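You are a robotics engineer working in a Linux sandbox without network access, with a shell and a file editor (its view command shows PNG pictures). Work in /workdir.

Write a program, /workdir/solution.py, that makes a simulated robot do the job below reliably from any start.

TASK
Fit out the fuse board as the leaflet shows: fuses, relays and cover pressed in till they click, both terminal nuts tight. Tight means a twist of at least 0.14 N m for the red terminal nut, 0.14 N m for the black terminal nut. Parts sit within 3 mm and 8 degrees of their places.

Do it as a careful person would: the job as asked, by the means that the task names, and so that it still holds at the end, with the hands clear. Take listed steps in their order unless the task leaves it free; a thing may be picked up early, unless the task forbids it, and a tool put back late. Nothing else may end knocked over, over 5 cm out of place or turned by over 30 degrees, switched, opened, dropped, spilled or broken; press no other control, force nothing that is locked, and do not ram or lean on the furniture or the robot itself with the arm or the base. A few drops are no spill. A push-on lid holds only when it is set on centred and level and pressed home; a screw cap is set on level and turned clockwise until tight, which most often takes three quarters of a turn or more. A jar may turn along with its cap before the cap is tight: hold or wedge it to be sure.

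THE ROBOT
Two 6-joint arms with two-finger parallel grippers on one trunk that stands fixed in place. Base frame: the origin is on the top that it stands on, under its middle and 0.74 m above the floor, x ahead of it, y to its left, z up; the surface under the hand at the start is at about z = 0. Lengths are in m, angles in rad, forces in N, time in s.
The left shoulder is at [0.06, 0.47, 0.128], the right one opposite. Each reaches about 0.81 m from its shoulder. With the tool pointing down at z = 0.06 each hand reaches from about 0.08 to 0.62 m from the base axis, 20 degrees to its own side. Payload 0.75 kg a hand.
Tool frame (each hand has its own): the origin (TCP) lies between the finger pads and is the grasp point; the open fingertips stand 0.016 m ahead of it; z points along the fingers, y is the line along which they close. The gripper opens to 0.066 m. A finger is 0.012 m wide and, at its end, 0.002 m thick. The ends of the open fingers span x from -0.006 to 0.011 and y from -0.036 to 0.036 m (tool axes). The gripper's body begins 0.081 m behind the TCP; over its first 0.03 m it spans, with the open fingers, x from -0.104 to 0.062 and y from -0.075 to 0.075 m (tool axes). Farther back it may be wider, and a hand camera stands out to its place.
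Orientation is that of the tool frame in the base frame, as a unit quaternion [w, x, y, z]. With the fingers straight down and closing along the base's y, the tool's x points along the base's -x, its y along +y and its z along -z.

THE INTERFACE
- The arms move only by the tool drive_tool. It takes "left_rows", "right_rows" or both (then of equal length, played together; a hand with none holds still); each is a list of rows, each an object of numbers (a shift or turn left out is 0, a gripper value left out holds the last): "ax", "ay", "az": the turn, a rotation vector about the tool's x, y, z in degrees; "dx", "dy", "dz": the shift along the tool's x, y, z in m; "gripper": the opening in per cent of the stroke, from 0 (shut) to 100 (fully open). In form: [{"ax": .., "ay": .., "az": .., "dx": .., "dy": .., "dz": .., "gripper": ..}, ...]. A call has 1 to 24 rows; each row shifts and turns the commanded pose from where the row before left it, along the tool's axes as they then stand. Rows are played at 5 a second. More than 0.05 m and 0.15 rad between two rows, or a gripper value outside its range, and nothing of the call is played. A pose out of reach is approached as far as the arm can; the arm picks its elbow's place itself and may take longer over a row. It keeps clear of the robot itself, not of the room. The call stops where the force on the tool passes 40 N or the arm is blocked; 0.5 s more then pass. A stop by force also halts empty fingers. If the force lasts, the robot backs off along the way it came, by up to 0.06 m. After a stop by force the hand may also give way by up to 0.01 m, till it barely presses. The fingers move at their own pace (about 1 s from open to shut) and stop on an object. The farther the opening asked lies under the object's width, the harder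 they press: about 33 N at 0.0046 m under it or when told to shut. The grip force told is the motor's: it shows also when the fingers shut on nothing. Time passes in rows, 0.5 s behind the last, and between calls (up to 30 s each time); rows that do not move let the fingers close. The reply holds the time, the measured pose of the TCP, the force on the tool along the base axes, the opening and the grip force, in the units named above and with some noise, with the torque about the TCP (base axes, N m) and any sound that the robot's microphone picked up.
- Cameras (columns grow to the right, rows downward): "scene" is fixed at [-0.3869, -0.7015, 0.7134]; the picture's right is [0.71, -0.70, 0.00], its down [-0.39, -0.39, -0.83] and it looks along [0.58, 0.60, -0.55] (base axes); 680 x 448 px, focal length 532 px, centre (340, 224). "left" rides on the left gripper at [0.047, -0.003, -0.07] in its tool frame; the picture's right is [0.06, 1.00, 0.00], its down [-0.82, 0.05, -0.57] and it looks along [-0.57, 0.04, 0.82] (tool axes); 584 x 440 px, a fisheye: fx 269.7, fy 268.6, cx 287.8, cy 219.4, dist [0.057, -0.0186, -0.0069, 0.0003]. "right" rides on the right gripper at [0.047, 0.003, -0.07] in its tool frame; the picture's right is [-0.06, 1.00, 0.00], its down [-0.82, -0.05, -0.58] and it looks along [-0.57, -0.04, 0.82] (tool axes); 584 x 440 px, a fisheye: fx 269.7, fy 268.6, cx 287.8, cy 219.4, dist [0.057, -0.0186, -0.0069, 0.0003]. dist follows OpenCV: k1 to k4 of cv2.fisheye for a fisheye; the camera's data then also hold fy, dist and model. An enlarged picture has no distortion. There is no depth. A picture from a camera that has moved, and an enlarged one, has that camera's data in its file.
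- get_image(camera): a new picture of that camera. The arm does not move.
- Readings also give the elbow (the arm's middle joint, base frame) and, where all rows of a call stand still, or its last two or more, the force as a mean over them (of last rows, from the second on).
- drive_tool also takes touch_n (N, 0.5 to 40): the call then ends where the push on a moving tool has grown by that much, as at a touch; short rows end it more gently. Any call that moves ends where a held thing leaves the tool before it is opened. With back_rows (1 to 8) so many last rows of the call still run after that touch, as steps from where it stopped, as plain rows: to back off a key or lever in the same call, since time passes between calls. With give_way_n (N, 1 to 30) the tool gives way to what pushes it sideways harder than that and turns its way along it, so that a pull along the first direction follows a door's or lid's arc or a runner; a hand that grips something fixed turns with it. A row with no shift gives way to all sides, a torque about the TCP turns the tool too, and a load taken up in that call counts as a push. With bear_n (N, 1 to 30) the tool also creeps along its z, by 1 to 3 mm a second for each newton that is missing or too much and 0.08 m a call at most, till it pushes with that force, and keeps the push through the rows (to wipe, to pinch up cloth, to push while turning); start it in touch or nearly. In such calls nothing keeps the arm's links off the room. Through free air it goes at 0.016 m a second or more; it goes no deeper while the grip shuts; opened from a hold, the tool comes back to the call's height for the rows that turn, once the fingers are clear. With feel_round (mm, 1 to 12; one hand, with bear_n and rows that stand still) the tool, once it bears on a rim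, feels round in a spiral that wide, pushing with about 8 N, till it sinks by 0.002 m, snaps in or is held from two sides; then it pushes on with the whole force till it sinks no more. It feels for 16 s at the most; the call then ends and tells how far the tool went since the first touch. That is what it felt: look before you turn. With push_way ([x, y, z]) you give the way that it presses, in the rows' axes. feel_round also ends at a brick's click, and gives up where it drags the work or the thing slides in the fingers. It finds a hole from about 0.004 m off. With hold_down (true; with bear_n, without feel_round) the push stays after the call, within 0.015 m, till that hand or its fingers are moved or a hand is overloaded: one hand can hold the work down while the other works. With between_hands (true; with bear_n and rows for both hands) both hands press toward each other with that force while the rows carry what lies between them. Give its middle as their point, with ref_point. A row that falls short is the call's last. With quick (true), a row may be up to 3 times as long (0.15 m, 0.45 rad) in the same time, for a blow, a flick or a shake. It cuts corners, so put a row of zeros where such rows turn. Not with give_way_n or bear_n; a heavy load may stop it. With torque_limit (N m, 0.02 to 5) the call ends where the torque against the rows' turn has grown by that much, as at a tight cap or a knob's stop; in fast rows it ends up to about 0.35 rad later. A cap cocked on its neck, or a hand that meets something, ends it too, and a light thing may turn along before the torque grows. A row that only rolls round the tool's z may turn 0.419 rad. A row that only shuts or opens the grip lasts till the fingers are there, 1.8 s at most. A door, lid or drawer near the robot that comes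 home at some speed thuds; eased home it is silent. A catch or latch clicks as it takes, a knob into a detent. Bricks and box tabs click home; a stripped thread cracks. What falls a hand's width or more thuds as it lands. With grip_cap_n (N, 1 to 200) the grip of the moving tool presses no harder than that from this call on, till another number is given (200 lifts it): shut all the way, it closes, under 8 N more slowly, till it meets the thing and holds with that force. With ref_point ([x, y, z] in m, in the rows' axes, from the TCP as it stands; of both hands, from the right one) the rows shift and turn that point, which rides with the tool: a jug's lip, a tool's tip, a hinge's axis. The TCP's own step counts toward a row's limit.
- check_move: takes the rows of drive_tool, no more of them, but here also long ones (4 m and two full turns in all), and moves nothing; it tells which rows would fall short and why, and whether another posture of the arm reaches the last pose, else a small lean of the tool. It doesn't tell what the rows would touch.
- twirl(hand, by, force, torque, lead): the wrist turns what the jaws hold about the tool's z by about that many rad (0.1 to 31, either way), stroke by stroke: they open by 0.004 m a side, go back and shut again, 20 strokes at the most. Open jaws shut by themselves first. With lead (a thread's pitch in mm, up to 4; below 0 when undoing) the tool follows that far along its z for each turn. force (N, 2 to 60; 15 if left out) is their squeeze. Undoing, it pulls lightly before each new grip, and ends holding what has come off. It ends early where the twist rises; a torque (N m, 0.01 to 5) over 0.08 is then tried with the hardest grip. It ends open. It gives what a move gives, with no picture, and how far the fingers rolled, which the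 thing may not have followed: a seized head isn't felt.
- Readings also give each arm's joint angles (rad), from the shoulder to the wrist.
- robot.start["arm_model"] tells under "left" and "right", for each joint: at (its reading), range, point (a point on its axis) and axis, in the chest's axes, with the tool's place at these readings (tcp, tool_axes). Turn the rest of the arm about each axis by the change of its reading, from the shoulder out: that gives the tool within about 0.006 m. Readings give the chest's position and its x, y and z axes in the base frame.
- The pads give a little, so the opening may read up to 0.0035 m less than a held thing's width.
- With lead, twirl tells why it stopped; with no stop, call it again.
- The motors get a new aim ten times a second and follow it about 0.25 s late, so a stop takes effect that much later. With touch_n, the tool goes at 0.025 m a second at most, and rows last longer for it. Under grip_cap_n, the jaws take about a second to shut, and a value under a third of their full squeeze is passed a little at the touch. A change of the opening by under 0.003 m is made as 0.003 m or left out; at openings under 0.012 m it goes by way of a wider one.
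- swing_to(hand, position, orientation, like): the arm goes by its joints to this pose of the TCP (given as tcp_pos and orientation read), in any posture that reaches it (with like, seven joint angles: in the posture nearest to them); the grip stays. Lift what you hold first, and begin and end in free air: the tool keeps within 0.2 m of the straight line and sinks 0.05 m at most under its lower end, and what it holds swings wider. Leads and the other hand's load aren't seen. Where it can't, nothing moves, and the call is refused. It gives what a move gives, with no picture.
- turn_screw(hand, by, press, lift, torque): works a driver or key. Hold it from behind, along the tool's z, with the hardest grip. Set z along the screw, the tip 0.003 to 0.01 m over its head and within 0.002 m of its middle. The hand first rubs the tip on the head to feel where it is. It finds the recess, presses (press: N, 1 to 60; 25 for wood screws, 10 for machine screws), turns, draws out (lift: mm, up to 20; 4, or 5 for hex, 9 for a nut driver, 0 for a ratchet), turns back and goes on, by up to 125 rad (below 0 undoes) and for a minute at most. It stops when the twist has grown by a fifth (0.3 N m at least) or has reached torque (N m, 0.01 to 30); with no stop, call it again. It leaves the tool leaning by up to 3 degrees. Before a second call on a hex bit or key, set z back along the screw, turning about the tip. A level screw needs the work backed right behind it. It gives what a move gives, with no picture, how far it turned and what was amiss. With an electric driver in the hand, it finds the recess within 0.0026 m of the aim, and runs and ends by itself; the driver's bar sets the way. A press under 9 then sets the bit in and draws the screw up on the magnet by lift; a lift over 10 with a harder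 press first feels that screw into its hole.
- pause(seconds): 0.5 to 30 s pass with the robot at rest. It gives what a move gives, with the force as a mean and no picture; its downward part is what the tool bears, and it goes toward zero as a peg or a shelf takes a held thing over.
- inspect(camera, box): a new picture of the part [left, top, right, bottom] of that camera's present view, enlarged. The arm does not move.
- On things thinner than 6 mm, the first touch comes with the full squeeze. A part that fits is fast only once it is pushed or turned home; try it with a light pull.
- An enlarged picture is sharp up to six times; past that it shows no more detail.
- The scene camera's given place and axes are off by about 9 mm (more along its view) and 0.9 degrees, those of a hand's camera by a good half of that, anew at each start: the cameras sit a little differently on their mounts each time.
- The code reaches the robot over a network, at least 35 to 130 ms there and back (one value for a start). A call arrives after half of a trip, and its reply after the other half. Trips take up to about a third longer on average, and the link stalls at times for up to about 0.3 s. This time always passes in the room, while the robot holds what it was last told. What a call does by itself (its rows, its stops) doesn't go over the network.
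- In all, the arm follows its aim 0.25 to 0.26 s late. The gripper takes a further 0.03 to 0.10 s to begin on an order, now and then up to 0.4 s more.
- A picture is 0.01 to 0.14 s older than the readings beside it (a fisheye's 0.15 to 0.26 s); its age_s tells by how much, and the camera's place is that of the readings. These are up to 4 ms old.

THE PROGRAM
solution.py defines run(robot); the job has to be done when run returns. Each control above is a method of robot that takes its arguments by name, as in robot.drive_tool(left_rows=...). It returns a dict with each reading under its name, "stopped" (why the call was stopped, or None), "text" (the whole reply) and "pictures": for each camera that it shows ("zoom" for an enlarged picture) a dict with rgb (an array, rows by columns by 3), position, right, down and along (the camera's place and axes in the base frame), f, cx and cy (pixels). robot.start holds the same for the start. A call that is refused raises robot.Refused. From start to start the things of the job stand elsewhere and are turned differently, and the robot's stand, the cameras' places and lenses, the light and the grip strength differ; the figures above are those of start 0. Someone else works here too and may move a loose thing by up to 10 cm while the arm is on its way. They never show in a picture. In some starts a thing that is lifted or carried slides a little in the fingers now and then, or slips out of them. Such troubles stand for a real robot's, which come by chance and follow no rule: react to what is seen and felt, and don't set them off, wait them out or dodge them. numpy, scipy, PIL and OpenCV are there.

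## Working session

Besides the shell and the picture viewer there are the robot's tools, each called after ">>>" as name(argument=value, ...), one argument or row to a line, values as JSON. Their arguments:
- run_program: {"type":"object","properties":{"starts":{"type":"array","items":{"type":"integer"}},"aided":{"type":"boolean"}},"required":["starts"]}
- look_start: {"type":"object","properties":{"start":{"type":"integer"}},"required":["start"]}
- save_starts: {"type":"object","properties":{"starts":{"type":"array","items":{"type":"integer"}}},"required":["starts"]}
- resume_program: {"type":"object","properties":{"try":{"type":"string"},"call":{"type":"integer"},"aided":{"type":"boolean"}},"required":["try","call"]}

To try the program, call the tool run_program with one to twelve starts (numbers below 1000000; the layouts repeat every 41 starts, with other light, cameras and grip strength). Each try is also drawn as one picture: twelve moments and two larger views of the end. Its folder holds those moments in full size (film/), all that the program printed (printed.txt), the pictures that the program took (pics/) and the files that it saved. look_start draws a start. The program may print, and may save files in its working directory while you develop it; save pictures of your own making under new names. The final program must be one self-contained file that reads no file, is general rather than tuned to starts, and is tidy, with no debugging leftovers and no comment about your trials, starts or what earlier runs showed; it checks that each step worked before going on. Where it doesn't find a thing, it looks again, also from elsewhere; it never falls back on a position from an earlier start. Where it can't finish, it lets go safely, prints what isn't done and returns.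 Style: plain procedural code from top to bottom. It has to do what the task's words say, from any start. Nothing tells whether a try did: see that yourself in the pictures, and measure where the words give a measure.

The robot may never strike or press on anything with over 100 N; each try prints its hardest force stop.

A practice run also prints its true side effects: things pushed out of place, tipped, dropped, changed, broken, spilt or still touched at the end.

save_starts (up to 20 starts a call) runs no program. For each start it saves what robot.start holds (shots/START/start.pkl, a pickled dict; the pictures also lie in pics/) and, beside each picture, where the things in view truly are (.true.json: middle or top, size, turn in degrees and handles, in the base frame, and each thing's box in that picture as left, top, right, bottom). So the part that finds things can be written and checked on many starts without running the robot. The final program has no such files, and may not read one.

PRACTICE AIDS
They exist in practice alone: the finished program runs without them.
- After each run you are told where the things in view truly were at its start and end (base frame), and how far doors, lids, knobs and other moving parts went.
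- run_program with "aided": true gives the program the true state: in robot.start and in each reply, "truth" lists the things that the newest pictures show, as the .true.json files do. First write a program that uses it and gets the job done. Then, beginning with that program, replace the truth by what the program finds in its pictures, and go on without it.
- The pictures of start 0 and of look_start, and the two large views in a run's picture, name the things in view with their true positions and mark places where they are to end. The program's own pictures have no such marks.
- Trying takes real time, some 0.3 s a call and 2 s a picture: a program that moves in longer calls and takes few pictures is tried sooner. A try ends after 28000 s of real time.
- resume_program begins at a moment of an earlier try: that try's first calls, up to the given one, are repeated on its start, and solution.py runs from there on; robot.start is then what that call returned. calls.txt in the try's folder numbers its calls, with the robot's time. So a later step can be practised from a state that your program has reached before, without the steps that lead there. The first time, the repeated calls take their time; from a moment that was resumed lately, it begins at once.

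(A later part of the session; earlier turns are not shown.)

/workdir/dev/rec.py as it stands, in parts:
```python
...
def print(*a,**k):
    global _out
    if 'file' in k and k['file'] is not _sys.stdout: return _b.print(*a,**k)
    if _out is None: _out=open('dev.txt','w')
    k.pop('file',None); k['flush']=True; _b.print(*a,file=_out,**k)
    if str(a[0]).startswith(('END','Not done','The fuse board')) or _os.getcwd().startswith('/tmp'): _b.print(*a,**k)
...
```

```bash
cd /workdir; cat src/p8_hands.py
```

```text
# ---------------------------------------------------------------- handling a part

def refit(job, view, part, guess, free, spread, axes, reach):
    """Measure a part in one view, starting from a guess at its pose. None if it does not show."""
    view.balanced = balanced(job, view)
    model, image = part.kind.model, outline_image(view, part.colour)
    coarse = view, np.maximum(image, -0.25), free
    if part.kind is NUT and unit(view.pose[:3, 3] - guess[:3, 3]) @ guess[:3, 2] > 0.6:
        model, image, spread = NUT_HOLE, view.grey, spread * [0.01, 0.01, 0.01, 1, 1, 0.1]
        coarse = view, image, free
    fits = [fit_edges(model, start, [coarse], [5, 4, 3, 2, 2], spread, 0.05, axes)
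            for start in [guess, *search_edges(model, [guess], coarse, reach)]]
    best = max(fits, key=lambda fit: fit.share)
    fit = fit_edges(model, best.pose, [(view, image, free)], [2.5, 2, 1.5], spread, 0.05, axes)
    return fit if fit.share > 0.4 else None


def refit_standing(job, arm, part):
    """Measure a part that stands or lies before the hand."""
    view = look(arm)
    fit = refit(job, view, part, part.pose, view.free, np.r_[0.01, 0.01, 0.04, 0.003, 0.003, 0.002], np.eye(4), 24)
    if fit is None:
        raise Setback("it is not where it was")
    return fit.pose


def holds(arm):
    return arm.held is not None and abs(arm.width + MM - held_width(arm.held.kind, inverse(arm.in_hand))) < 3.5 * MM


def measure_in_hand(job, arm, view):
    """Find how far the held part has slid between the fingers."""
    if not holds(arm):
        raise Setback("it has slipped out of the fingers")
    tool, cover = tool_pose(arm, view.joints), arm.held.kind is COVER
    free = view.free if cover else np.ones_like(view.free)
    for pitch, reach, share in ((0.02 if cover else 0.004, 12, 0.55), (0.02, 28, 0.7)):
        fit = refit(job, view, arm.held, tool @ arm.in_hand, free, np.r_[0.01, pitch, 0.01, 0.004, 0.0005, 0.004], tool, reach)
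        if fit is not None and fit.share > share:
            arm.in_hand = inverse(tool) @ fit.pose
            return fit
    return None


def has_turned(job, arm, view, play):
    """Whether a held fuse shows more than so many pixels beyond the outline that it should have."""
    outline, coloured = np.zeros(view.grey.shape, np.uint8), likeness(view.balanced, arm.held.colour)[1] * view.free
    paint_solid(outline, view, tool_pose(arm, view.joints) @ arm.in_hand, FUSE.solids[0], 1, 0)
    for part in job.parts:
        if part is not arm.held and part.pose is not None:
            paint_solid(coloured, view, part.pose, part.kind.solids[0], 0, 4)
    return coloured[grown(outline, play + 4) & ~grown(outline, play)].mean() > 0.14


def is_upside_down(arm, view):
    """Whether the body of a nut that is held from above lies a collar's height below the mouth of its hole."""
    shot, pose = (view, outline_image(view, arm.held.colour), view.free), tool_pose(arm, view.joints) @ arm.in_hand
    level, sunk = (fit_edges(NUT.model, pose @ shift(z=-depth), [shot], [3, 2, 1.5], np.r_[[1e-4] * 3, 2e-4, 2e-4, 0.001], 0.05).matched
                   for depth in (0, COLLAR_HEIGHT))
    return arm.in_hand[2, 2] < -0.98 and sunk >= max(0.7 * level, 6)


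def draw_out(arm):
    """Begin to lift a part that touches something. If it sticks, keep up a moderate pull until it has come free."""
    start = tool_pose(arm)
    creep(arm, shift(z=0.007) @ start)
    sticks = (tool_pose(arm) - start)[2, 3] < 0.0025
    for _ in range(60 * sticks):
        drive(arm, [arm.joints + push_lead(arm, arm.joints, np.array([0, 0, 19.0]))])
        take_readings(arm, arm.robot.pause(seconds=4))
        if (tool_pose(arm) - start)[2, 3] > 0.022 or not holds(arm):
            return


def pick_up(job, plan):
    arm, part = plan.arm, plan.part
    use(job, arm)
    part.failed_grips.append(part.pose @ plan.grip)
    travel(job, arm, solve_joints(arm, part.pose @ plan.grip @ shift(z=-APPROACH)), plan.opening)
    part.pose = refit_standing(job, arm, part)
    play = np.clip(0.4 * plan.room, 0.7, 2) * MM
    for back, tolerance in ((0.015, play), (0.006, 2 * play), (0, 0.8 * MM)):
        glide(arm, part.pose @ plan.grip @ shift(z=-back), tolerance=tolerance)
        grip = inverse(part.pose) @ tool_pose(arm)
        if apart(grip, plan.grip @ shift(z=-back))[0] > 0.0045:
            raise Setback("something is in the fingers' way")
    set_fingers(arm, 0)
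    arm.held, arm.plan, arm.in_hand = part, plan, inverse(plan.grip) @ shift(*(plan.grip - grip)[:3, 3])
    arm.in_hand[1, 3] = inverse(plan.grip)[1, 3]
    if not holds(arm):
        raise Setback("the fingers did not get it")
    if not part.flat:
        draw_out(arm)
    rise(arm, 0.04)
    view = look(arm)
    measure_in_hand(job, arm, view)
    if part.kind is NUT and part.slipped_at is not None and is_upside_down(arm, view):
        arm.in_hand = arm.in_hand @ shift(z=-COLLAR_HEIGHT) @ spin(Y, np.pi)
        raise Setback("it is upside down")


def has_room(job, arm, tool):
    """Whether the hand, with the fingers as they are, can be at this pose."""
    joints, obstacles, fingers = solve_joints(arm, tool[None]), obstacles_for(job, arm), finger_spheres(arm.width)
    return (joint_room(joints)[0] > -0.03 and clearance(arm, joints, arm.width, obstacles, fingers=False)[0] > 0.004
            and gaps(carry(tool, fingers[:, :3])[None], fingers[:, 3], obstacles)[0] > -MM)


def let_go(arm):
    part, arm.held = arm.held, None
    part.pose = tool_pose(arm) @ arm.in_hand
    if part.kind is NUT:
        part.expected_up = part.pose[:3, 2]
    set_fingers(arm, arm.width + 0.007)
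    rise(arm, 0.04)


def set_down(job, arm, place):
    """Set the held part down at a place; if it has slid in the fingers, as nearly so as the hand can."""
    planned = place @ arm.plan.grip
    travel(job, arm, solve_joints(arm, shift(z=0.03) @ planned))
    measure_in_hand(job, arm, look(arm))
    tool = place @ inverse(arm.in_hand)
    if not has_room(job, arm, tool):
        sunk = carry(place, arm.held.kind.skin)[:, 2].min() - carry(planned, load_of(arm))[:, 2].min()
        tool = shift(z=max(sunk, 0)) @ planned
    glide(arm, shift(z=0.004) @ tool)
    creep(arm, shift(z=-0.0005) @ tool)
    let_go(arm)


def locate(job, part):
    if part.pose is None:
        search(job, [part], [], part.slipped_at)
    if part.pose is not None:
        examine(job, part)
    if part.pose is None:
        raise Lost("it is not to be seen")


def fetch(job, part):
    """Get a part into a hand, first setting it down elsewhere if need be. Returns the plan for fitting it.

    The tilt of a fuse that leans on something is not known well enough, so such a fuse is laid flat first.
    """
    for _ in range(5):
        plan = direct = plan_fitting(job, part, part.pose)
        leaning = part.kind is FUSE and not part.flat
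        if direct is None or direct.room < 2 or direct.cost > 10 or part.failed_grips or leaning:
            other = plan_setting_down(job, part)
            plan = other if direct is None or other and other.cost + (-4 if leaning else 2) < direct.cost else direct
        if plan is None:
            raise Setback("the fingers cannot get at it")
        pick_up(job, plan)
        if plan is direct:
            return plan
        set_down(job, plan.arm, plan.goal)
        part.failed_grips = []
        locate(job, part)
    raise Setback("no grip brings it to its place")


# ---------------------------------------------------------------- pressing a part in

def latched(arm):
    """How many parts have been heard to click in and stay in."""
    return sum(sound.count("snap") - sound.count("pop") for sound in arm.sounds)


def sight_seat(job, arm, seat, play):
    """Look at the held part and the board. Returns the seat as seen; where little of the board shows, it is only slid a little."""
    view = look(arm)
    measure_in_hand(job, arm, view)
    if arm.held.kind is FUSE and has_turned(job, arm, view, play):
        raise Setback("it has turned in the fingers")
    shot, slides = board_shot(job, view), shift(*grid(*[np.array([-2, 0, 2]) * MM] * 2))
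    fit = fit_board(job, view) or max((fit_edges(BOARD, guess, [shot], [4, 3, 2, 2, 1.5], np.r_[[0.004] * 3, 0.003, 0.003, 0.001])
                                       for guess in job.board @ slides), key=lambda fit: fit.matched)
    return (fit.pose if fit.share > 0.62 and fit.matched > 30 else job.board) @ inverse(job.board) @ seat


def line_up(job, arm, seat, height, tolerance=np.inf):
    """Hold the part over its seat. Returns the seat as seen."""
    seen = sight_seat(job, arm, seat, 3)
    if not has_room(job, arm, seat @ inverse(arm.in_hand)):
        raise Setback("it has slid too far in the fingers")
    glide(arm, shift(z=height) @ seen @ inverse(arm.in_hand), tolerance=tolerance)
    return seen


def height_over(arm, seat):
    return (inverse(seat) @ tool_pose(arm) @ arm.in_hand)[2, 3]


def has_entered(arm, seat, height):
    """Whether the held part is centred on a seat and has sunk into it, to less than some height."""
    return length((tool_pose(arm) @ arm.in_hand - seat)[:2, 3]) < 0.004 and -0.004 < height_over(arm, seat) < height


def feel_round(arm):
    """Let the arm feel for the opening under the part that it holds, and take the push off again."""
    rows, down = arm.name + "_rows", [float(value) for value in -tool_pose(arm)[2, :3]]
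    take_readings(arm, arm.robot.drive_tool(**{rows: [{"dz": 0.0}] * 2}, bear_n=9, feel_round=4, push_way=down))
    if not arm.stopped:
        nudge = dict(zip(("dx", "dy", "dz"), (0.002 * value for value in down)))
        take_readings(arm, arm.robot.drive_tool(**{rows: [nudge] * 6}, touch_n=0.5))
    arm.aim = arm.joints


def press_home(arm, depth, forces):
    """Push the tool down by some depth, and then harder and harder, until something clicks or it sinks too far."""
    before, goal = latched(arm), shift(z=-max(depth, 0)) @ tool_pose(arm)
    path = straight(arm, goal, step=0.003)
    aims = led_aims(arm, path)
    for force in forces:
        lead = push_lead(arm, path[-1], np.array([0, 0, -force]))
        if not drive(arm, aims + [path[-1] + lead] * 2, pace=0.25) or latched(arm) > before or tool_pose(arm)[2, 3] < goal[2, 3] - 0.003:
            break
        aims = []
    drive(arm, [arm.joints], pace=0.4)


def put_in(job, arm, seat):
    """Bring the held part into its seat. Tells whether it has clicked; if not, it stands there and wants a push or a turn."""
    kind = arm.held.kind
    travel(job, arm, solve_joints(arm, shift(z=kind.entry + 0.022) @ seat @ arm.plan.grip))
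    for _ in range(3):
        line_up(job, arm, seat, kind.entry + 0.007)
        seen = line_up(job, arm, seat, kind.entry + 0.0025, 0.9 * MM)
        before = latched(arm)
        creep(arm, shift(z=kind.dip) @ seen @ inverse(arm.in_hand))
        if latched(arm) <= before and height_over(arm, seen) > kind.catch:
            feel_round(arm)
            if kind is NUT:
                seen = sight_seat(job, arm, seat, 3)
        if latched(arm) <= before and has_entered(arm, seen, kind.catch + MM if kind is FUSE or kind is NUT else 0.006):
            if kind is NUT:
                return False
            press_home(arm, height_over(arm, seen), (11, 15) if kind is FUSE else (11, 17, 23, 29))
            if latched(arm) <= before and kind is FUSE and has_entered(arm, sight_seat(job, arm, seat, 8), 0.008):
                return False
        if latched(arm) > before:
            return True
        creep(arm, shift(z=kind.entry + 0.016 - height_over(arm, seen)) @ tool_pose(arm))
    raise Setback("it does not go in")


def stands_in_seat(job, part):
    off = (inverse(seats(job, part)[0]) @ part.pose)[:3]
    return part.kind is not NUT and length(off[:2, 3]) < 0.004 and abs(off[2, 2]) > 0.95 and -0.004 < off[2, 3] < 0.009


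def press_with_fingertips(job, part):
    """Press on a part that stands in its seat. It counts as fitted once it clicks."""
    before, seat = latched(job.arms[0]), seats(job, part)[0]
    yaws = job.board_place[2] + np.arange(2) * np.pi + (part.kind is COVER) * np.pi / 2
    tools = shift(*seat[:3, 3] + [0, 0, part.kind.half[2] + 0.011]) @ spin(Z, yaws) @ spin(Y, np.pi) @ shift(*-PAD_END)
    arm, joints = min(((arm, joints) for arm in job.arms for joints in solve_joints(arm, tools)), key=lambda option: posture_cost(option[1]))
    use(job, arm)
    travel(job, arm, joints - 0.07 * np.eye(6)[1])
    set_fingers(arm, 0.01)
    glide(arm, tool_pose(arm, joints), tolerance=MM)
    press_home(arm, (tool_pose(arm) - tools[0])[2, 3] + 0.011, (11, 17, 23, 29))
    if latched(arm) > before:
        part.pose, part.fitted = seat, True
    rise(arm, 0.04)


# ---------------------------------------------------------------- tightening a nut

WRIST_TURN = 2.7
NUT_TURNS = 4.5


def roll_to(arm, angle, **options):
    """Turn the wrist alone. Tells whether it got there without a stop."""
    return drive(arm, [np.r_[arm.aim[:5], angle]], **options)


def grip_nut(arm, stud, roll, inward):
    """Grip a nut on its stud anew, with the wrist at this angle and the nut so far inward on the pads."""
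    set_fingers(arm, 0.036)
    joints = solve_joints(arm, shift(*stud) @ shift(z=0.0095) @ spin(Y, np.pi))
    joints[5] = roll
    follow(arm, [joints])
    glide(arm, tool_pose(arm, joints) @ shift(x=-inward), tolerance=1.3 * MM)
    set_fingers(arm, 0)
    if not holds(arm):
        raise Setback("it is not on its stud")


def twist_home(arm):
    """Turn a gripped nut on in small steps. Tells whether it bears a twist well over the one asked for."""
    twists = []
    for _ in range(12):
        roll_to(arm, arm.aim[5] + 0.06)
        twists.append(arm.twist)
        if len(twists) > 2 and np.mean(twists[-3:]) > 0.29:
            break
    roll_to(arm, arm.joints[5])
    return np.mean(twists[-3:]) > 0.21 and holds(arm)


def screw_down(arm, seat):
    """Run the held nut down its stud, stroke by stroke, and tighten it. One that jams high up is eased back."""
    stud, turned = np.r_[(tool_pose(arm) @ arm.in_hand)[:2, 3], seat[2, 3]], 0
    drive(arm, [arm.joints + push_lead(arm, arm.joints, np.array([0, 0, -4.0]))])
    for _ in range(16):
        start = arm.joints[5]
        free = roll_to(arm, WRIST_TURN, torque_limit=0.12)
        turned += arm.joints[5] - start
        if not free:
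            grip_nut(arm, stud, 0, 0.0025)
            if twist_home(arm):
                if turned > NUT_TURNS * 2 * np.pi:
                    return
                roll_to(arm, -WRIST_TURN)
                turned -= WRIST_TURN
        grip_nut(arm, stud, -WRIST_TURN, 0)
    raise Setback("it does not get tight")
```

```bash
cd /workdir; cat src/p9_job.py; cat src/p7_plan.py
```

```text
# ---------------------------------------------------------------- the job

def name_of(part):
    return f"the {part.colour} {part.kind.name}"


def fit_part(job, part):
    locate(job, part)
    if stands_in_seat(job, part):
        press_with_fingertips(job, part)
    if part.fitted:
        return
    plan = fetch(job, part)
    part.fitted = put_in(job, plan.arm, plan.goal)
    if part.kind is NUT:
        screw_down(plan.arm, plan.goal)
        part.fitted = True
    let_go(plan.arm)
    part.pose = plan.goal
    if not part.fitted:
        press_with_fingertips(job, part)
    if not part.fitted:
        raise Setback("it does not click in")


def unlatched(job):
    """How many of the parts that had clicked in have been heard to come out again."""
    return sum(part.fitted and part.kind is not NUT for part in job.parts) - latched(job.arms[0])


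def check_fitted(job, near):
    """Go over the parts that had clicked in, the nearest first, until the one that has come loose is found."""
    for part in sorted(job.parts, key=lambda part: length(part.pose[:3, 3] - near) if part.fitted else 0):
        if part.fitted and part.kind is not NUT and unlatched(job) > 0:
            part.fitted = False
            try:
                if part.kind is FUSE:
                    examine(job, part)
            finally:
                part.fitted = part.pose is not None and stands_in_seat(job, part)
            if part.fitted:
                press_with_fingertips(job, part)


def free_hands(job):
    """After a setback: put a held part back where it was taken, note a lost one, and lift the hands clear."""
    for arm in job.arms:
        part, tool = arm.held, tool_pose(arm)
        try:
            if holds(arm):
                if tool[2, 3] < 0.1:
                    rise(arm, 0.03)
                set_down(job, arm, arm.plan.start)
            elif part is not None:
                part.pose, part.slipped_at, arm.held = None, tool[:3, 3] * [1, 1, 0], None
                part.expected_up = np.array([0, 0, {NUT.name: 1, RELAY.name: 0.3}.get(part.kind.name, 0)])
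                set_fingers(arm, arm.plan.opening)
                rise(arm, 0.03)
        except (Setback, job.robot.Refused) as setback:
            print(f"Could not put {name_of(part)} back: {setback}.")


def persist(job, what, step, tries):
    """Do a step, and try again after a setback, from other places. Tells whether it worked."""
    job.setbacks = 0
    while tries > 0:
        tries -= 1
        try:
            if not any(arm.held for arm in job.arms):
                step()
                return True
        except (Setback, job.robot.Refused, ValueError) as setback:
            print(f"Setback with {what}: {setback}.")
            job.setbacks += 1
            tries -= 4 * isinstance(setback, Lost)
        free_hands(job)
    return False


def make_job(robot):
    sounds = []
    parts = [Record(colour=colour, kind=kind, seat=seat, pose=None, slipped_at=None, fitted=False, scale=1, sureness=0,
                    flat=True, seen_from=None, failed_grips=[], expected_up=np.array([0, 0, kind is not FUSE]))
             for colour, kind, seat in STEPS]
    return Record(robot=robot, arms=[make_arm(robot, "left", 1, sounds), make_arm(robot, "right", -1, sounds)], parts=parts,
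                  sightings=[], board_place=np.zeros(3), leaflet_found=False, setbacks=0, random=np.random.default_rng(0))


def run(robot):
    job = make_job(robot)
    going = persist(job, "the first look round", lambda: search(job, job.parts, survey(job)), 3)
    for _ in range(len(job.parts) + 4):
        part = next((part for part in job.parts if not part.fitted), None)
        if not going or part is None:
            break
        going = (persist(job, name_of(part), lambda: part.fitted or fit_part(job, part), 10)
                 and persist(job, "a loose part", lambda: check_fitted(job, part.pose[:3, 3]), 2))
    for arm in job.arms:
        persist(job, f"the {arm.name} arm's way back", lambda: travel(job, arm, arm.rest), 3)
    undone = [name_of(part) for part in job.parts if not part.fitted] + ["a part that has come loose"] * (unlatched(job) > 0)
    print(f"Not done: {', '.join(undone)}." if undone else "The fuse board is fitted out.")


# ---------------------------------------------------------------- planning a grip
# A grip is the tool's pose in the part's frame.

PAD_END = np.array([4.5, 0, 16.3]) * MM
PAD_POINTS = PAD_END + np.stack(grid(np.linspace(-4, 4, 5), [0], -np.arange(1, 22, 2)), -1) * MM
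PAD_PLACES = np.stack(grid(np.arange(-10.5, 10.6, 1.5), [0], np.arange(-10, 12.1, 1)), -1) * MM
APPROACH = 0.035


def grip_turns(across, leans):
    """Turns of the tool: about the part's z, and then leaning (camera upward at positive angles)."""
    across, leans = grid(np.array(across) * DEG, np.array(leans) * DEG)
    return spin(Z, across) @ spin(Y, np.pi + leans)


def fitting_turns(kind):
    """The turns of the tool with which a kind is put on the board, and what each costs."""
    across = np.array({NUT.name: np.arange(0, 360, 30), COVER.name: [0, 180]}.get(kind.name, np.arange(0, 360, 90)))
    leans = np.array({FUSE.name: [-10, 0, 10, 20, 28, *range(36, 52, 3)], NUT.name: [0]}.get(kind.name, [-20, -10, 0, 10, 20, 30, 40, 48]))
    turned, leant = grid(across, leans)
    costs = 0.04 * np.abs(leant - 3) if kind is not FUSE else 0.1 * np.maximum(leant - 42, 0) + 1.5 * (turned % 180 == 90)
    return grip_turns(across, leans), costs


def jaw_span(kind, grip):
    """The line in a part on which the fingers close, and where on it the pads meet the part."""
    way = grip[:3, 1] if kind is NUT else np.round(grip[:3, 1])
    if way[2] and kind is FUSE:
        return way, np.sort(kind.skin @ way)[[0, -1]]
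    return way, np.array([-1, 1]) * (kind.half[0] if kind is NUT else np.abs(way) @ kind.half)


def held_width(kind, grip):
    return np.ptp(jaw_span(kind, grip)[1])


def posture_cost(joints):
    return 0.15 / np.maximum(joint_room(joints), 1e-3)


def firm_grips(kind, turn):
    """The grips with one turn of the tool at which both pads bear on the part, and their costs."""
    way, span = jaw_span(kind, turn)
    grips = shift(*way * span.mean()) @ turn @ shift(*(PAD_PLACES - PAD_END).T)
    counts = []
    for end in span:
        pads = carry(grips, PAD_POINTS + [0, end - span.mean(), 0]) - end * way
        touching = (np.abs(pads) < kind.half - 0.7 * MM).all(2)
        if kind is FUSE and end * way[2] < 0:
            on_blade = touching & (np.abs(np.abs(pads[..., 1]) - BLADE_Y * MM) < 4 * MM)
            counts += [2 * (on_blade & (side * pads[..., 0] > 0)).sum(1) for side in (-1, 1)]
        counts.append(touching.sum(1))
    count = np.min(counts, 0)
    middle = (pads * touching[..., None]).sum(1) / np.maximum(counts[-1], 1)[:, None]
    costs = 40 / np.maximum(count, 1) + length(0.8 * grips[:, :2, 3] if kind is NUT else 0.3 * middle[:, :2]) / MM
    return grips[count >= 7], costs[count >= 7]


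def best_grip(kind, turn, start, goal, around_start, around_goal, worth):
    """The best grip for one turn of the tool, if any costs less than it is worth; with the room for the fingers in mm."""
    grips, costs = firm_grips(kind, turn)
    best, width = Record(cost=worth, grip=None), held_width(kind, turn)
    for spare, extra in ((0.012, 0), (0.006, 1)):
        closing = np.vstack([finger_spheres(width + gap)[:160] for gap in (0, spare)])
        at_start, at_goal = np.vstack([closing, finger_spheres(width + spare) - [0, 0, 0.012, 0]]), finger_spheres(width + 0.005)
        lowest = np.minimum(*(carry(pose @ grips, closing[:, :3])[..., 2].min(1) for pose in (start, goal)))
        order = np.argsort(costs)
        for some in np.array_split(order[lowest[order] > 1.1 * MM], 6):
            if len(some) and costs[some[0]] + extra < best.cost:
                room = gaps(carry(start @ grips[some], at_start[:, :3]), at_start[:, 3], around_start, -1) / MM
                later = gaps(carry(goal @ grips[some], at_goal[:, :3]), at_goal[:, 3], around_goal, -1) / MM
                tightness = 0.8 * np.maximum(4 - room, 0) + 2 * np.maximum(2 - room, 0) + 0.8 * np.maximum(4 - later, 0)
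                total = np.where((room > -0.5) & (later > 1.5), costs[some] + extra + tightness, np.inf)
                if total.min() < best.cost:
                    best = Record(cost=total.min(), grip=grips[some[total.argmin()]], opening=width + spare, room=room[total.argmin()])
    return best


def failures_like(part, tools):
    """How often the fingers have failed to get a part from about these poses of the tool."""
    return sum((tools[:, :3, 2] @ failed[:3, 2] > 0.96) & (np.abs(tools[:, :3, 1] @ failed[:3, 1]) > 0.96)
               & (length(tools[:, :3, 3] - failed[:3, 3]) < 0.03) for failed in part.failed_grips)


def cramp(arm, route):
    """The cost of postures that bring the hand near the arm's own foot; infinite if the robot won't go there."""
    return next((cost for cost, slack in ((0, 1), (4, 0), (8, -0.5)) if allowed(arm, [arm.rest, *route + slack * ELBOW_SLACK])), np.inf)


def plan_move(job, part, start, goals, turns, turn_costs):
    """The best arm, grip and goal for taking a part from one pose to one of some others, or None."""
    kind, options = part.kind, []
    for arm in job.arms:
        at_start = solve_joints(arm, start @ turns @ shift(z=-0.012))
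        for goal in goals:
            at_goal = solve_joints(arm, goal @ turns @ shift(z=-0.012))
            costs = turn_costs + posture_cost(at_start) + posture_cost(at_goal) + 0.1 * effort(at_start, at_goal)
            costs += 2 * np.maximum((start @ turns)[:, 2, 2] + 0.75, 0) + 2 * np.maximum((goal @ turns)[:, 2, 2] + 0.75, 0)
            usable = (costs < 12) & ((start @ turns)[:, 2, 2] < -0.4) & ((goal @ turns)[:, 2, 2] < -0.4)
            costs += 4 * failures_like(part, start @ turns)
            options += [(costs[index], arm, goal, turns[index]) for index in np.flatnonzero(usable)]
    around = {arm.name: obstacles_for(job, arm, part, planning=True) for arm in job.arms}
    best = Record(cost=np.inf)
    for cost, arm, goal, turn in sorted(options, key=lambda option: option[0]):
        if cost + (1.7 if kind is NUT else 1.2) > best.cost:
            break
        around_start, around_goal = (around[arm.name] + [obstacle(pose, COVER.solids[1])] * (kind is COVER) for pose in (start, goal))
        plan = best_grip(kind, turn, start, goal, around_start, around_goal, best.cost - cost)
        if plan.grip is not None:
            pick, place = start @ plan.grip, goal @ plan.grip
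            joints = solve_joints(arm, np.array([pick, pick @ shift(z=-APPROACH), shift(z=0.04) @ pick, place, shift(z=0.05) @ place]))
            if (joint_room(joints).min() > 0.03 and clearance(arm, joints[:3], plan.opening, around_start, fingers=False).min() > 0.005
                    and clearance(arm, joints[3:], plan.opening, around_goal, fingers=False).min() > 0.014):
                plan.cost += cost + cramp(arm, joints[[1, 0, 2]]) + cramp(arm, joints[[4, 3]])
                if plan.cost < best.cost:
                    best = Record(**vars(plan), arm=arm, part=part, turn=turn, start=start, goal=goal)
    return best if np.isfinite(best.cost) else None


def seats(job, part):
    return job.board @ shift(*np.array(part.seat) * MM) @ spin(Z, np.arange(0, 360, 30 if part.kind is NUT else 180) * DEG)


def plan_fitting(job, part, start):
    return plan_move(job, part, start, seats(job, part), *fitting_turns(part.kind))


def free_places(job, part, rest):
    """Poses on the table, turned all ways, with room for the part and the fingers."""
    spots = np.stack(grid(np.arange(0.1, 0.52, 0.025), np.arange(-0.45, 0.46, 0.025), [0.005]), -1)
    radius = length(carry(rest, part.kind.skin)[:, :2]).max() + (0.005 if part.kind is COVER else 0.03)
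    spots = spots[gaps(spots[:, None], radius, obstacles_for(job, job.arms[0], part, planning=True), -1) > 0]
    return (shift(*spots.T[:2])[:, None] @ spin(Z, np.arange(0, 360, 30) * DEG) @ rest).reshape(-1, 4, 4)


def plan_lifts(job, part, rolls):
    """The ways to lift a part, with the fingers square to it or rolled sideways; a fuse also from head to blade tip."""
    turns = grip_turns(np.arange(0, 360, 30 if part.kind is NUT else 90), np.arange(-180, 180, 10))
    if part.kind is FUSE:
        turns = np.concatenate([turns, spin(X, 90 * DEG) @ grip_turns([0, 180], np.arange(-180, 180, 10))])
    turns = (turns[:, None] @ spin(X, np.array(rolls) * DEG)).reshape(-1, 4, 4)
    plans = (plan_move(job, part, part.pose, [shift(z=0.05) @ part.pose], turn[None], 0)
             for turn in turns[(part.pose @ turns)[:, 2, 2] < -0.4])
    return [plan for plan in plans if plan]


def plan_placing(job, part, rest, lifts):
    """A move that leaves a part in some attitude on a free place; if at rest, on one from which it can be fitted."""
    kind, (turns, costs) = part.kind, fitting_turns(part.kind)
    places = free_places(job, part, rest)
    ease = np.full(len(places), 50.0)
    for arm in job.arms:
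        at_seat = np.min([posture_cost(solve_joints(arm, seat @ turns)) for seat in seats(job, part)], 0)
        tools = (places @ inverse(rest) @ kind.rest)[:, None] @ turns
        ease = np.minimum(ease, (posture_cost(solve_joints(arm, tools)) + at_seat + costs + 50 * (tools[..., 2, 2] > -0.6)).min(1))
    ease += 3 * length(places[:, :3, 3] - part.pose[:3, 3]) + job.random.uniform(0, 0.6, len(places))
    ease += 8 * np.maximum(np.abs(places[:, 1, 3]) - 0.3, 0)
    plans = []
    for place in places[np.argsort(ease)[:40]] if lifts else ():
        plan = plan_move(job, part, part.pose, place @ spin(Z, np.arange(2) * np.pi), np.array([lift.turn for lift in lifts]), 0)
        onward = plan and (plan_fitting(job, part, place) if rest is kind.rest else plan)
        plans += [(plan.cost + 2 * onward.cost, plan)] if onward else []
        if len(plans) == 4:
            break
    return min(plans, key=lambda rated: rated[0])[1] if plans else None


def plan_setting_down(job, part):
    """A move that brings a part nearer to being fitted: to rest, on its side, or just out of a tight place as it lies."""
    lifts = plan_lifts(job, part, [0])
    for rest in part.kind.rests:
        plan = plan_placing(job, part, rest, [lift for lift in lifts if lift.cost < 7])
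        if plan:
            return plan
    lifts = sorted(lifts + plan_lifts(job, part, [] if part.kind is NUT else [-15, 15]), key=lambda lift: lift.cost)
    drop = max(carry(part.pose, part.kind.skin)[:, 2].min() - 0.003, 0)
    return plan_placing(job, part, shift(*-part.pose[:2, 3], -drop) @ part.pose, lifts[:5])
```

```bash
cd /workdir; cat src/p6_parts.py
```

```text
# ---------------------------------------------------------------- finding the parts

HUES = {"red": 2, "orange": 23, "yellow": 49, "green": 131, "blue": -138, "cream": 47, "black": 0, "clear": -165}
DIRECTIONS = circle(0, 0, 1)
PRINT_WIDTH = 0.009


def balanced(job, view):
    """A view's picture in shares of the bare table's colour."""
    pixels = np.stack(grid(*[np.arange(0, size, 5.0) for size in view.grey.shape[::-1]]), -1)
    x, y, _ = carry(inverse(job.board), point_at_height(view, pixels, 0)).T
    bare = ((sample(view.free, pixels) > 0.9) & (np.abs(x + 0.05) < 0.55) & (np.abs(y + 0.05) < 0.3)
            & ((np.abs(x + 0.1) > 0.27) | (np.abs(y) > 0.085)))
    colours = sample(view.rgb, pixels[bare] if bare.sum() > 100 else pixels)
    return (view.rgb / np.median(colours[colours.sum(1) >= np.median(colours.sum(1))], 0)).astype(np.float32)


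def chroma(image, colour):
    """Each pixel's colour as a complex number that is real for the given hue, and its brightness."""
    red, green, blue = np.moveaxis(blur(image, 0.9 if colour in ("cream", "clear") else 0.5), -1, 0)
    return (red - (green + blue) / 2 + 0.866j * (green - blue)) * np.exp(-1j * HUES[colour] * DEG), (red + green + blue) / 3


def outline_image(view, colour):
    """A picture that rises from a part of this colour toward its surroundings."""
    tint, level = chroma(view.balanced, colour)
    if colour == "black":
        return 2 * level
    own = tint.real - np.minimum(np.abs(tint.imag), np.maximum(tint.real, 0)) * (colour != "clear")
    return (own * {"green": -2.4, "cream": -6, "clear": -12}.get(colour, -1.5)).astype(np.float32)


def likeness(image, colour):
    """How strongly each pixel shows a colour, and which pixels count as having it."""
    tint, level = chroma(image, colour)
    level = np.maximum(level, 0.12)
    tint /= level + 0.1
    along, aside = tint.real.astype(np.float32), np.abs(tint.imag)
    if colour == "black":
        shade = -np.log(level)
        sharp = np.hypot(*np.gradient(blur(shade, 0.6))) > 0.1
        bulk = grown(opened(closed(level < 0.55, 2), 3), 1)
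        return shade, (level < 0.55) & (np.abs(tint) < 0.13) & grown(sharp, 1) & bulk
    if colour == "cream":
        return 5 * along, (along > 0.06) & (aside < 0.6 * along) & (level > 0.35) & ~grown(np.abs(tint) > 0.3, 3)
    return along, (along > 0.3) & (aside < (0.5 if colour in ("green", "blue") else 0.2) * along)


def paint_solid(mask, view, pose, solid, value, grow):
    """Paint a box as the fisheye bends it."""
    x, y, z = np.linspace(*solid, 2 if length(solid[1] - solid[0]) < 0.06 else 7).T
    for x_span in zip(x, x[1:]):
        for y_span in zip(y, y[1:]):
            corners = carry(inverse(view.pose) @ pose, np.stack(grid(x_span, y_span, z[[0, -1]]), -1))
            if (unit(corners)[:, 2] > 0.2).all():
                paint_hull(mask, project(view.lens, corners), value, grow)


def open_pixels(job, view, colour):
    """Where a part of this colour can be told from the fingers and the fixed things."""
    free, (sheet, _) = view.free.copy(), job.fixtures["leaflet"]
    alike = {"black": BOARD_SOLIDS[:3] + HOUSINGS, "cream": RACK_SOLIDS + STUD_SOLIDS,
             "clear": BOARD_SOLIDS[:2] if job.parts[-1].slipped_at is None else []}
    for solid in alike.get(colour, STUD_SOLIDS):
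        paint_solid(free, view, job.board, solid, 0, 2)
    for pose in np.concatenate([foot_plates(arm) for arm in job.arms]) if colour == "black" else ():
        paint_solid(free, view, pose, FOOT_PLATE, 0, 1)
    if job.leaflet_found:
        paint_solid(free, view, sheet, LEAFLET_FACE, 0, 0)
    return free


def print_on(view, mask):
    """The white print between patches of a fuse's colour, where they are together no larger than one fuse."""
    between = closed(mask, int(PRINT_WIDTH / 2 * view.lens.focal[0] / max(view.pose[2, 3] - 0.03, 0.13)))
    between &= grown(view.balanced.min(2) > 0.55, 2)
    _, labels, stats, middles = cv2.connectedComponentsWithStats((mask | between).astype(np.uint8))
    scales = length(point_at_height(view, middles, 0.012) - view.pose[:3, 3]) / view.lens.focal[0]
    return between & (stats[:, cv2.CC_STAT_AREA] * scales ** 2 < 900 * MM ** 2)[labels]


def blobs_in(job, view, colour):
    """Patches of a colour that are about as large as a part, with their extents in all directions."""
    strength, mask = likeness(view.balanced, colour)
    free = open_pixels(job, view, colour)
    mask = closed(mask & (free > 0), 2) if colour == "black" else opened(closed(mask & (free > 0), 1), 1)
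    if colour in FUSE_COLOURS:
        mask |= print_on(view, mask)
    blobs = []
    for contour in cv2.findContours(mask.astype(np.uint8), cv2.RETR_EXTERNAL, cv2.CHAIN_APPROX_SIMPLE)[0]:
        hull, (left, top, width, height) = cv2.convexHull(contour), cv2.boundingRect(contour)
        spot = point_at_height(view, [left + (width - 1) / 2, top + (height - 1) / 2], 0.012)
        scale = length(spot - view.pose[:3, 3]) / view.lens.focal[0]
        if cv2.contourArea(hull) * scale ** 2 < 120 * MM ** 2 or max(width, height) * scale > 0.07 or scale > 2.3 * MM:
            continue
        corner = np.maximum([left - 6, top - 6], 0)
        crop = np.s_[corner[1]:top + height + 6, corner[0]:left + width + 6]
        values, usable = strength[crop], free[crop] > 0
        own = cv2.fillConvexPoly(np.zeros(values.shape, np.uint8), hull - corner, 1) > 0
        ring = grown(own, 4) & ~grown(own, 2) & usable
        inside, outside = np.median(values[own]), np.median(values[ring]) if ring.any() else np.inf
        if inside - outside < 0.22 or colour == "black" and np.percentile(values[own], 85) < 1.08:
            continue
        fine = blur(cv2.resize(values, None, fx=3, fy=3), 2)
        brink = (np.hypot(*np.gradient(fine)) > 0.03 * (inside - outside)) & (cv2.Laplacian(fine, -1) < 0)
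        brink &= np.kron(grown(own, 1) & usable, np.ones((3, 3), bool)) & (fine > 0.3 * inside + 0.7 * outside)
        if brink.sum() < 30:
            continue
        outline = (np.argwhere(brink)[:, ::-1] - 1) / 3 + corner
        reach = outline @ DIRECTIONS.T
        whole = sample(free, outline[reach.argmax(0)] + 2 * DIRECTIONS) > 0.99
        blobs.append(Record(view=view, extents=reach.max(0) + 0.2, whole=whole,
                            scale=scale, spot=spot, ray=unit(spot - view.pose[:3, 3])))
    return blobs


def meeting_point(blobs):
    """The point nearest to the blobs' lines of sight; one line alone meets the usual height of a part."""
    across = [np.eye(3) - np.outer(blob.ray, blob.ray) for blob in blobs]
    level = np.diag([0, 0, 0.003])
    return np.linalg.solve(sum(across) + level, sum(a @ blob.spot for a, blob in zip(across, blobs)) + level @ blobs[0].spot)


def group_blobs(blobs):
    """Sets of blobs from different views that show the same thing, the best attested first."""
    groups = []
    while True:
        best = []
        for index, first in enumerate(blobs):
            for second in blobs[index + 1:]:
                if second.view is not first.view and length(second.spot - first.spot) < 0.06:
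                    point = meeting_point([first, second])
                    near = {id(b.view): b for b in blobs if length(np.cross(b.ray, point - b.spot)) < 4 * MM + 2.5 * b.scale}
                    if -0.006 < point[2] < 0.055 and len(near) > len(best):
                        best = list(near.values())
        if len(best) < 2:
            return groups
        groups.append(best)
        blobs = [blob for blob in blobs if not any(blob is taken for taken in best)]


def outline_misfit(kind, blobs, poses):
    """Move each pose to where the blobs put it; return the poses and how badly their outlines then fit, in mm."""
    poses = poses.copy()
    for _ in range(2):
        normal, pull, misfit = np.eye(3) * 3000, 0, 0
        for blob in blobs:
            ways = DIRECTIONS[blob.whole]
            gap = blob.extents[blob.whole] - (pixels_of(blob.view, carry(poses, kind.hull)) @ ways.T).max(1)
            gap -= kind.model.rounding / blob.scale
            move = gap @ ways @ inverse(ways.T @ ways + 0.1 * np.eye(2))
            misfit += np.minimum(np.abs(gap - move @ ways.T), 5).sum(1)
            middle = poses[:, :3, 3].mean(0)
            slopes = (pixels_of(blob.view, middle + 1e-5 * np.eye(3)) - pixels_of(blob.view, middle[None])) / 1e-5 @ ways.T
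            normal, pull = normal + slopes @ slopes.T, pull + gap @ slopes.T
        poses[:, :3, 3] += pull @ inverse(normal)
    return poses, misfit / max(sum(blob.whole.sum() * MM / blob.scale for blob in blobs), 1)


def rest_poses(kind, yaws):
    """The ways a kind lies on the table, about the middle of its body."""
    return spin(Z, np.array(yaws) * DEG) @ shift(z=-kind.rest[2, 3]) @ kind.rest


def distance_from_others(job, colour, points):
    things = [*job.fixtures.values(), *((part.pose, part.kind.solids) for part in job.parts
                                        if part.pose is not None and part.colour != colour)]
    return gaps(points[None], 0, [obstacle(pose, solid) for pose, solids in things for solid in solids], -1)[0]


def laid_flat(kind, pose):
    """The nearest pose in which a part lies on the table on one of its faces."""
    up = pose[2, :3]
    face = up * (np.abs(up) == np.abs(up).max())
    pose = pose @ from_twist(np.r_[unit(np.cross(face, up)) * np.arccos(min(length(face), 1)), 0, 0, 0])
    return shift(z=-carry(pose, kind.skin)[:, 2].min()) @ pose


def fit_outlines(job, part, blobs, in_the_open):
    """The pose of the body that best explains some blobs, and its misfit in mm.

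    Lying at rest is preferred, the less so if the part has slipped or may lean on something.
    """
    kind, middle = part.kind, shift(*meeting_point(blobs))
    poses, misfits = outline_misfit(kind, blobs, middle @ rest_poses(kind, np.arange(0, 180, 180 if kind is NUT else 2)))
    resting = poses[misfits.argmin()]
    misfit = misfits.min() + max(abs(resting[2, 3] - kind.rest[2, 3]) / MM - 3, 0) / 8
    if resting[2, 3] - kind.rest[2, 3] < (3 if kind is FUSE else 5) * MM:
        resting[2, 3] += 0.75 * (kind.rest[2, 3] - resting[2, 3])
    lenience = 0.12 if (not in_the_open if kind is FUSE else part.slipped_at is not None) else 0.6
    if misfit < 0.15 + lenience:
        return resting, misfit
    turns = from_twist(np.c_[Rotation.random(1500, job.random).as_rotvec(), np.zeros((1500, 3))])
    poses, misfits = outline_misfit(kind, blobs, np.concatenate([middle @ turns, resting[None]]))
    for spread in (8, 4, 2, 1):
        best = poses[np.argsort(misfits)[:8]]
        twists = job.random.normal(0, np.r_[[spread * DEG] * 3, 0, 0, 0], (240, 6))
        poses, misfits = outline_misfit(kind, blobs, np.concatenate([best, np.repeat(best, 30, 0) @ from_twist(twists)]))
    return (poses[misfits.argmin()], misfits.min() + lenience) if misfits.min() + lenience < misfit else (resting, misfit)


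def leg_evidence(kind, pose, blobs):
    """Whether the views show (above 0) or deny the edges of a part's blades or pins in this pose."""
    rises = [np.zeros(20)]
    for blob in blobs:
        view, shown = blob.view, outline_misfit(kind, [blob], pose[None])[0][0]
        beside = view.free.copy()
        paint_hull(beside, pixels_of(view, carry(shown, box_corners(kind.solids[0]))), 0, 2)
        edges = visible_edges(kind.legs, shown, view, beside)
        if len(edges.pixels):
            across, along = edges.across[:, None], edges.across[:, None, ::-1] * [1, -1]
            line = edges.pixels[:, None] + np.arange(-3, 3.1)[:, None] * across
            profiles = [sample(view.balanced, line + k * along) for k in (-1.5, 0, 1.5)]
            steps = length(sum(profiles)[:, 2:] - sum(profiles)[:, :-2]) / 3
            sharpness = steps.max(1) - steps.min(1) - 0.5 * length(profiles[0] - profiles[2]).mean(1)
            rises.append(np.clip(sharpness, 0, 0.25) - 0.045)
    return np.concatenate(rises).mean()


def choose_end(job, part, pose, blobs):
    """Turn a fitted body so that its legs are where they are expected and where the views and the ground allow.

    Also tells how sure that is.
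    """
    poses = pose @ part.kind.ends
    ground = [obstacle(job.board, solid) for solid in job.fixtures["board"][1]]
    room = gaps(carry(poses, part.kind.skin), 0, ground) / MM
    scores = np.array([leg_evidence(part.kind, pose, blobs) for pose in poses]) - 0.02 * np.maximum(np.abs(room) - 4, 0)
    scores += 0.1 * poses[:, :3, 2] @ part.expected_up
    return poses[scores.argmax()], np.diff(np.sort(scores))[-1]


def standing_relay(job, blobs):
    """The pose of the black relay if it stands where the blobs are. They take in its shadow, so its edges are traced."""
    views = [blob.view for blob in sorted(blobs, key=lambda blob: blob.scale / (blob.whole.mean() + 0.01))[:3]]
    shots = [(view, outline_image(view, "black"), open_pixels(job, view, "black")) for view in views]
    trials = [[fit_edges(RELAY.model, start, [shot], [3, 2, 2, 1.5], np.r_[0.005, 0.005, 0.1, 0.003, 0.003, 0.001], 0.12, np.eye(4))
               for shot in shots for start in search_edges(RELAY.model, [guess], shot, 8)]
              for guess in on_table(*meeting_point(blobs)[:2], np.arange(0, 180, 15) * DEG) @ RELAY.rest]
    good = max(([fit for fit in fits if fit.share > 0.7] for fits in trials), key=lambda fits: sum(fit.matched for fit in fits))
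    if len(good) < 2 or sum(fit.matched for fit in good) < 110:
        return None
    twists = [to_twist(inverse(good[0].pose) @ fit.pose) for fit in good]
    return good[0].pose @ from_twist(np.average(twists, 0, [fit.matched for fit in good]))


def identify(job, loose, blobs):
    """Which kind among some loose parts of one colour the blobs show and how it lies, or None. What leans on nothing must lie flat."""
    colour, by_kind = loose[0].colour, {part.kind.name: part for part in loose}
    in_the_open = distance_from_others(job, colour, meeting_point(blobs)[None]) > 0.026
    part, misfit = by_kind.get(RELAY.name), 0.5
    pose = standing_relay(job, blobs) if part and colour == "black" else None
    if pose is None:
        pose, misfit, part = min(((*fit_outlines(job, part, blobs, in_the_open), part) for part in by_kind.values()), key=lambda fit: fit[1])
    if misfit > (2.0 if colour in ("black", "cream") else 3.5):
        return None
    kind, (pose, sureness) = part.kind, choose_end(job, part, pose, blobs)
    pose = shift(z=max(-carry(pose, kind.skin)[:, 2].min() - 0.5 * MM, 0)) @ pose
    edges = carry(pose, np.vstack([kind.model.edges, kind.legs.edges])[:, :3])
    flat = in_the_open or distance_from_others(job, colour, edges) > 0.005
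    return Record(kind=kind, pose=laid_flat(kind, pose) if flat else pose, flat=flat, misfit=misfit,
                  sureness=sureness * (misfit < 1.4), scale=sorted(blob.scale for blob in blobs)[1])


def cached_blobs(job, view, colour):
    if colour not in view.blobs:
        view.blobs[colour] = blobs_in(job, view, colour)
    return view.blobs[colour]


def points_at(blob, part):
    return part.pose is not None and length(np.cross(blob.ray, part.pose[:3, 3] - blob.spot)) < 0.014


def in_plain_sight(job, view, part):
    eye, middle = view.pose[:3, 3], part.pose[:3, 3]
    pixels = pixels_of(view, carry(part.pose, part.kind.hull))
    return length(eye - middle) < 0.25 and sample(open_pixels(job, view, part.colour), pixels).mean() > 0.6


def note_find(part, find, view):
    part.pose, part.flat, part.sureness, part.scale, part.seen_from = find.pose, find.flat, find.sureness, find.scale, view.pose


def lies_at(part, point, distance):
    return part.pose is not None and length(part.pose[:3, 3] - point) < distance


def update_parts(job, views):
    """Bring the places of the loose parts up to date with some views.

    A part loses its place if it has gone from there, or if what lies there proves to be of another kind.
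    """
    last, cover = views[-1], job.parts[-1]
    for colour in list(HUES)[:-1]:
        parts = [part for part in job.parts if part.colour == colour]
        loose = [part for part in parts if not part.fitted]
        blobs = [blob for view in views for blob in cached_blobs(job, view, colour)] if loose else []
        blobs = [blob for blob in blobs if not any(part.fitted and points_at(blob, part) for part in parts)]
        finds = [find for find in (identify(job, loose, group) for group in group_blobs(blobs)) if find]
        for part in [part for part in loose if part.pose is not None]:
            here = [find for find in finds if lies_at(part, find.pose[:3, 3], 0.018)]
            alike = [find for find in here if find.kind is part.kind]
            if alike:
                if alike[0].scale < max(part.scale, 0.9 * MM):
                    note_find(part, alike[0], last)
            elif here:
                if lies_at(part, last.target, 0.02) or any(other.pose is None and other.kind is here[0].kind for other in loose):
                    part.pose = None
            elif in_plain_sight(job, last, part) and not any(points_at(blob, part) for blob in cached_blobs(job, last, colour)):
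                part.pose = None
        for find in sorted(finds, key=lambda find: find.misfit):
            missing = [part for part in loose if part.pose is None and part.kind is find.kind]
            if missing and not any(lies_at(part, find.pose[:3, 3], 0.018) for part in loose):
                note_find(missing[0], find, last)
    if cover.pose is None or lies_at(cover, last.target, 0.03):
        find_cover(job, cover, views)


def find_cover(job, cover, views):
    """Find the clear cover by its tint, and measure it by its outline. One that has slipped may lie tilted on something."""
    slipped = cover.slipped_at is not None
    least_tint, least_light, height, least_score = (-0.1, 0.25, 0.045, 0.16) if slipped else (-0.3, 0.45, 0.03, 0.25)
    shots = [(view, outline_image(view, "clear"), open_pixels(job, view, "clear")) for view in views]
    tints = [np.clip(-image, least_tint, 0.6) * free * (view.balanced[..., 1] > least_light) for view, image, free in shots]
    score, place = best_rectangle(table_map(views, tints, height), (0.207, 0.127), np.arange(0, 180, 3) * DEG, (0, 0.65, -0.62, 0.62))
    guesses, spread = on_table(*place)[None] @ COVER.rest, np.r_[0.003, 0.003, 0.1, 0.02, 0.02, 0.002]
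    cover.flat = not slipped or distance_from_others(job, "clear", carry(guesses[0], COVER.skin)) > 0.01
    if not cover.flat:
        roll, pitch, lift = grid(np.array([-20, 0, 20]) * DEG, np.array([-12, 0, 12]) * DEG, [0.01, 0.035])
        guesses, spread = shift(z=lift) @ guesses @ spin(X, roll) @ spin(Y, pitch), np.r_[[0.2] * 3, [0.03] * 3]
    fit = max((fit_edges(COVER.model, guess, shots, [12, 8, 5, 4, 3, 2, 2], spread, 0.06) for guess in guesses), key=lambda fit: fit.matched)
    if score > least_score and fit.matched > 150 and fit.share > 0.4:
        cover.pose, cover.sureness, cover.seen_from = fit.pose, 1.0, views[-1].pose
    else:
        cover.pose = None


def search(job, wanted, views, centre=None):
    """Look over the table, the least seen places first, until the wanted parts have been found."""
    spots = np.stack(grid(np.arange(-0.04, 0.62, 0.03), np.arange(-0.52, 0.6, 0.03), [0.01]), -1)
    worth = (gaps(spots[:, None], 0, obstacles_for(job, job.arms[0], planning=True)) > 0).astype(float)
    if centre is not None:
        worth *= 1 + 20 * (length(spots - centre) < 0.12)
    nearness = np.exp(-(length(spots[:, None] - spots) / 0.11) ** 2)
    views = list(views)
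    for _ in range(26):
        if views:
            update_parts(job, views)
        if all(part.pose is not None for part in wanted):
            return
        seen = sum((sample(view.free, pixels_of(view, spots)) * (length(spots - view.pose[:3, 3]) < 0.5) for view in views), 0)
        target = spots[(nearness @ (worth * 0.45 ** seen) * (worth > 0)).argmax()]
        worth *= 1 - 0.7 * np.exp(-(length(spots - target) / 0.06) ** 2)
        near = [view for view in views if length(view.target - target) < 0.1]
        view = look_at(job, target, 0.32, [10, 25], near, 0.03)
        views += [view] if view else []


def look_at(job, target, distance, slants, unlike, room, arm=None):
    """Glance at a point with the given or else the nearer arm, or with the other if that one cannot."""
    for arm in sorted(job.arms, key=lambda other: (other is not arm, -other.side * (target[1] + 0.04))):
        view = glance(job, arm, target, distance, slants, unlike, room)
        if view:
            return view
    return None


def examine(job, part):
    """Look closely at a part from different sides until it is clear how it lies."""
    views, target = [], part.pose[:3, 3]
    for _ in range(5):
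        view = look_at(job, target, 0.26 if part.kind is COVER else 0.16, [12, 27, 42], views[-2:], 0.01, views[0].arm if views else None)
        views += [view] if view else []
        if len(views) > 1:
            update_parts(job, views[-3:])
            if part.pose is None:
                return search(job, [part], views[-2:], target)
            if part.seen_from is views[-1].pose and part.sureness > 0.05 and length(part.pose[:3, 3] - target) < 0.04:
                return
            target = part.pose[:3, 3]
```

```bash
cd /workdir; sed -n 815,850p runs/055_start8203/calls.txt; tail -5 runs/055_start8203/calls.txt; cat > solution.py <<'EOF'
def run(robot):
    print({k: v for k, v in robot.start.items() if k not in ("pictures", "arm_model", "text")})
EOF
```

```text
815 1234.3 s drive_tool
816 1237.3 s drive_tool
817 1237.4 s get_image
818 1237.6 s check_move
819 1237.7 s check_move
820 1240.9 s drive_tool
821 1241.0 s get_image
822 1241.7 s check_move
823 1241.9 s check_move
824 1245.6 s drive_tool
825 1245.7 s get_image
826 1247.2 s drive_tool
827 1248.4 s drive_tool
828 1249.6 s drive_tool
829 1250.8 s drive_tool
830 1252.6 s drive_tool
831 1252.7 s get_image
832 1253.6 s check_move
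833 1257.4 s drive_tool
834 1257.5 s get_image
835 1259.8 s drive_tool
836 1260.5 s check_move
837 1264.3 s drive_tool
838 1264.5 s get_image
839 1266.0 s drive_tool
840 1267.4 s drive_tool
841 1268.4 s drive_tool
842 1270.2 s drive_tool
843 1270.3 s check_move
844 1270.5 s check_move
845 1272.5 s drive_tool
846 1272.7 s get_image
847 1276.2 s drive_tool
848 1276.3 s get_image
849 1277.2 s check_move
850 1277.4 s check_move
963 1368.4 s drive_tool
964 1369.5 s drive_tool
965 1371.3 s drive_tool
966 1375.0 s drive_tool
967 1376.3 s drive_tool
```

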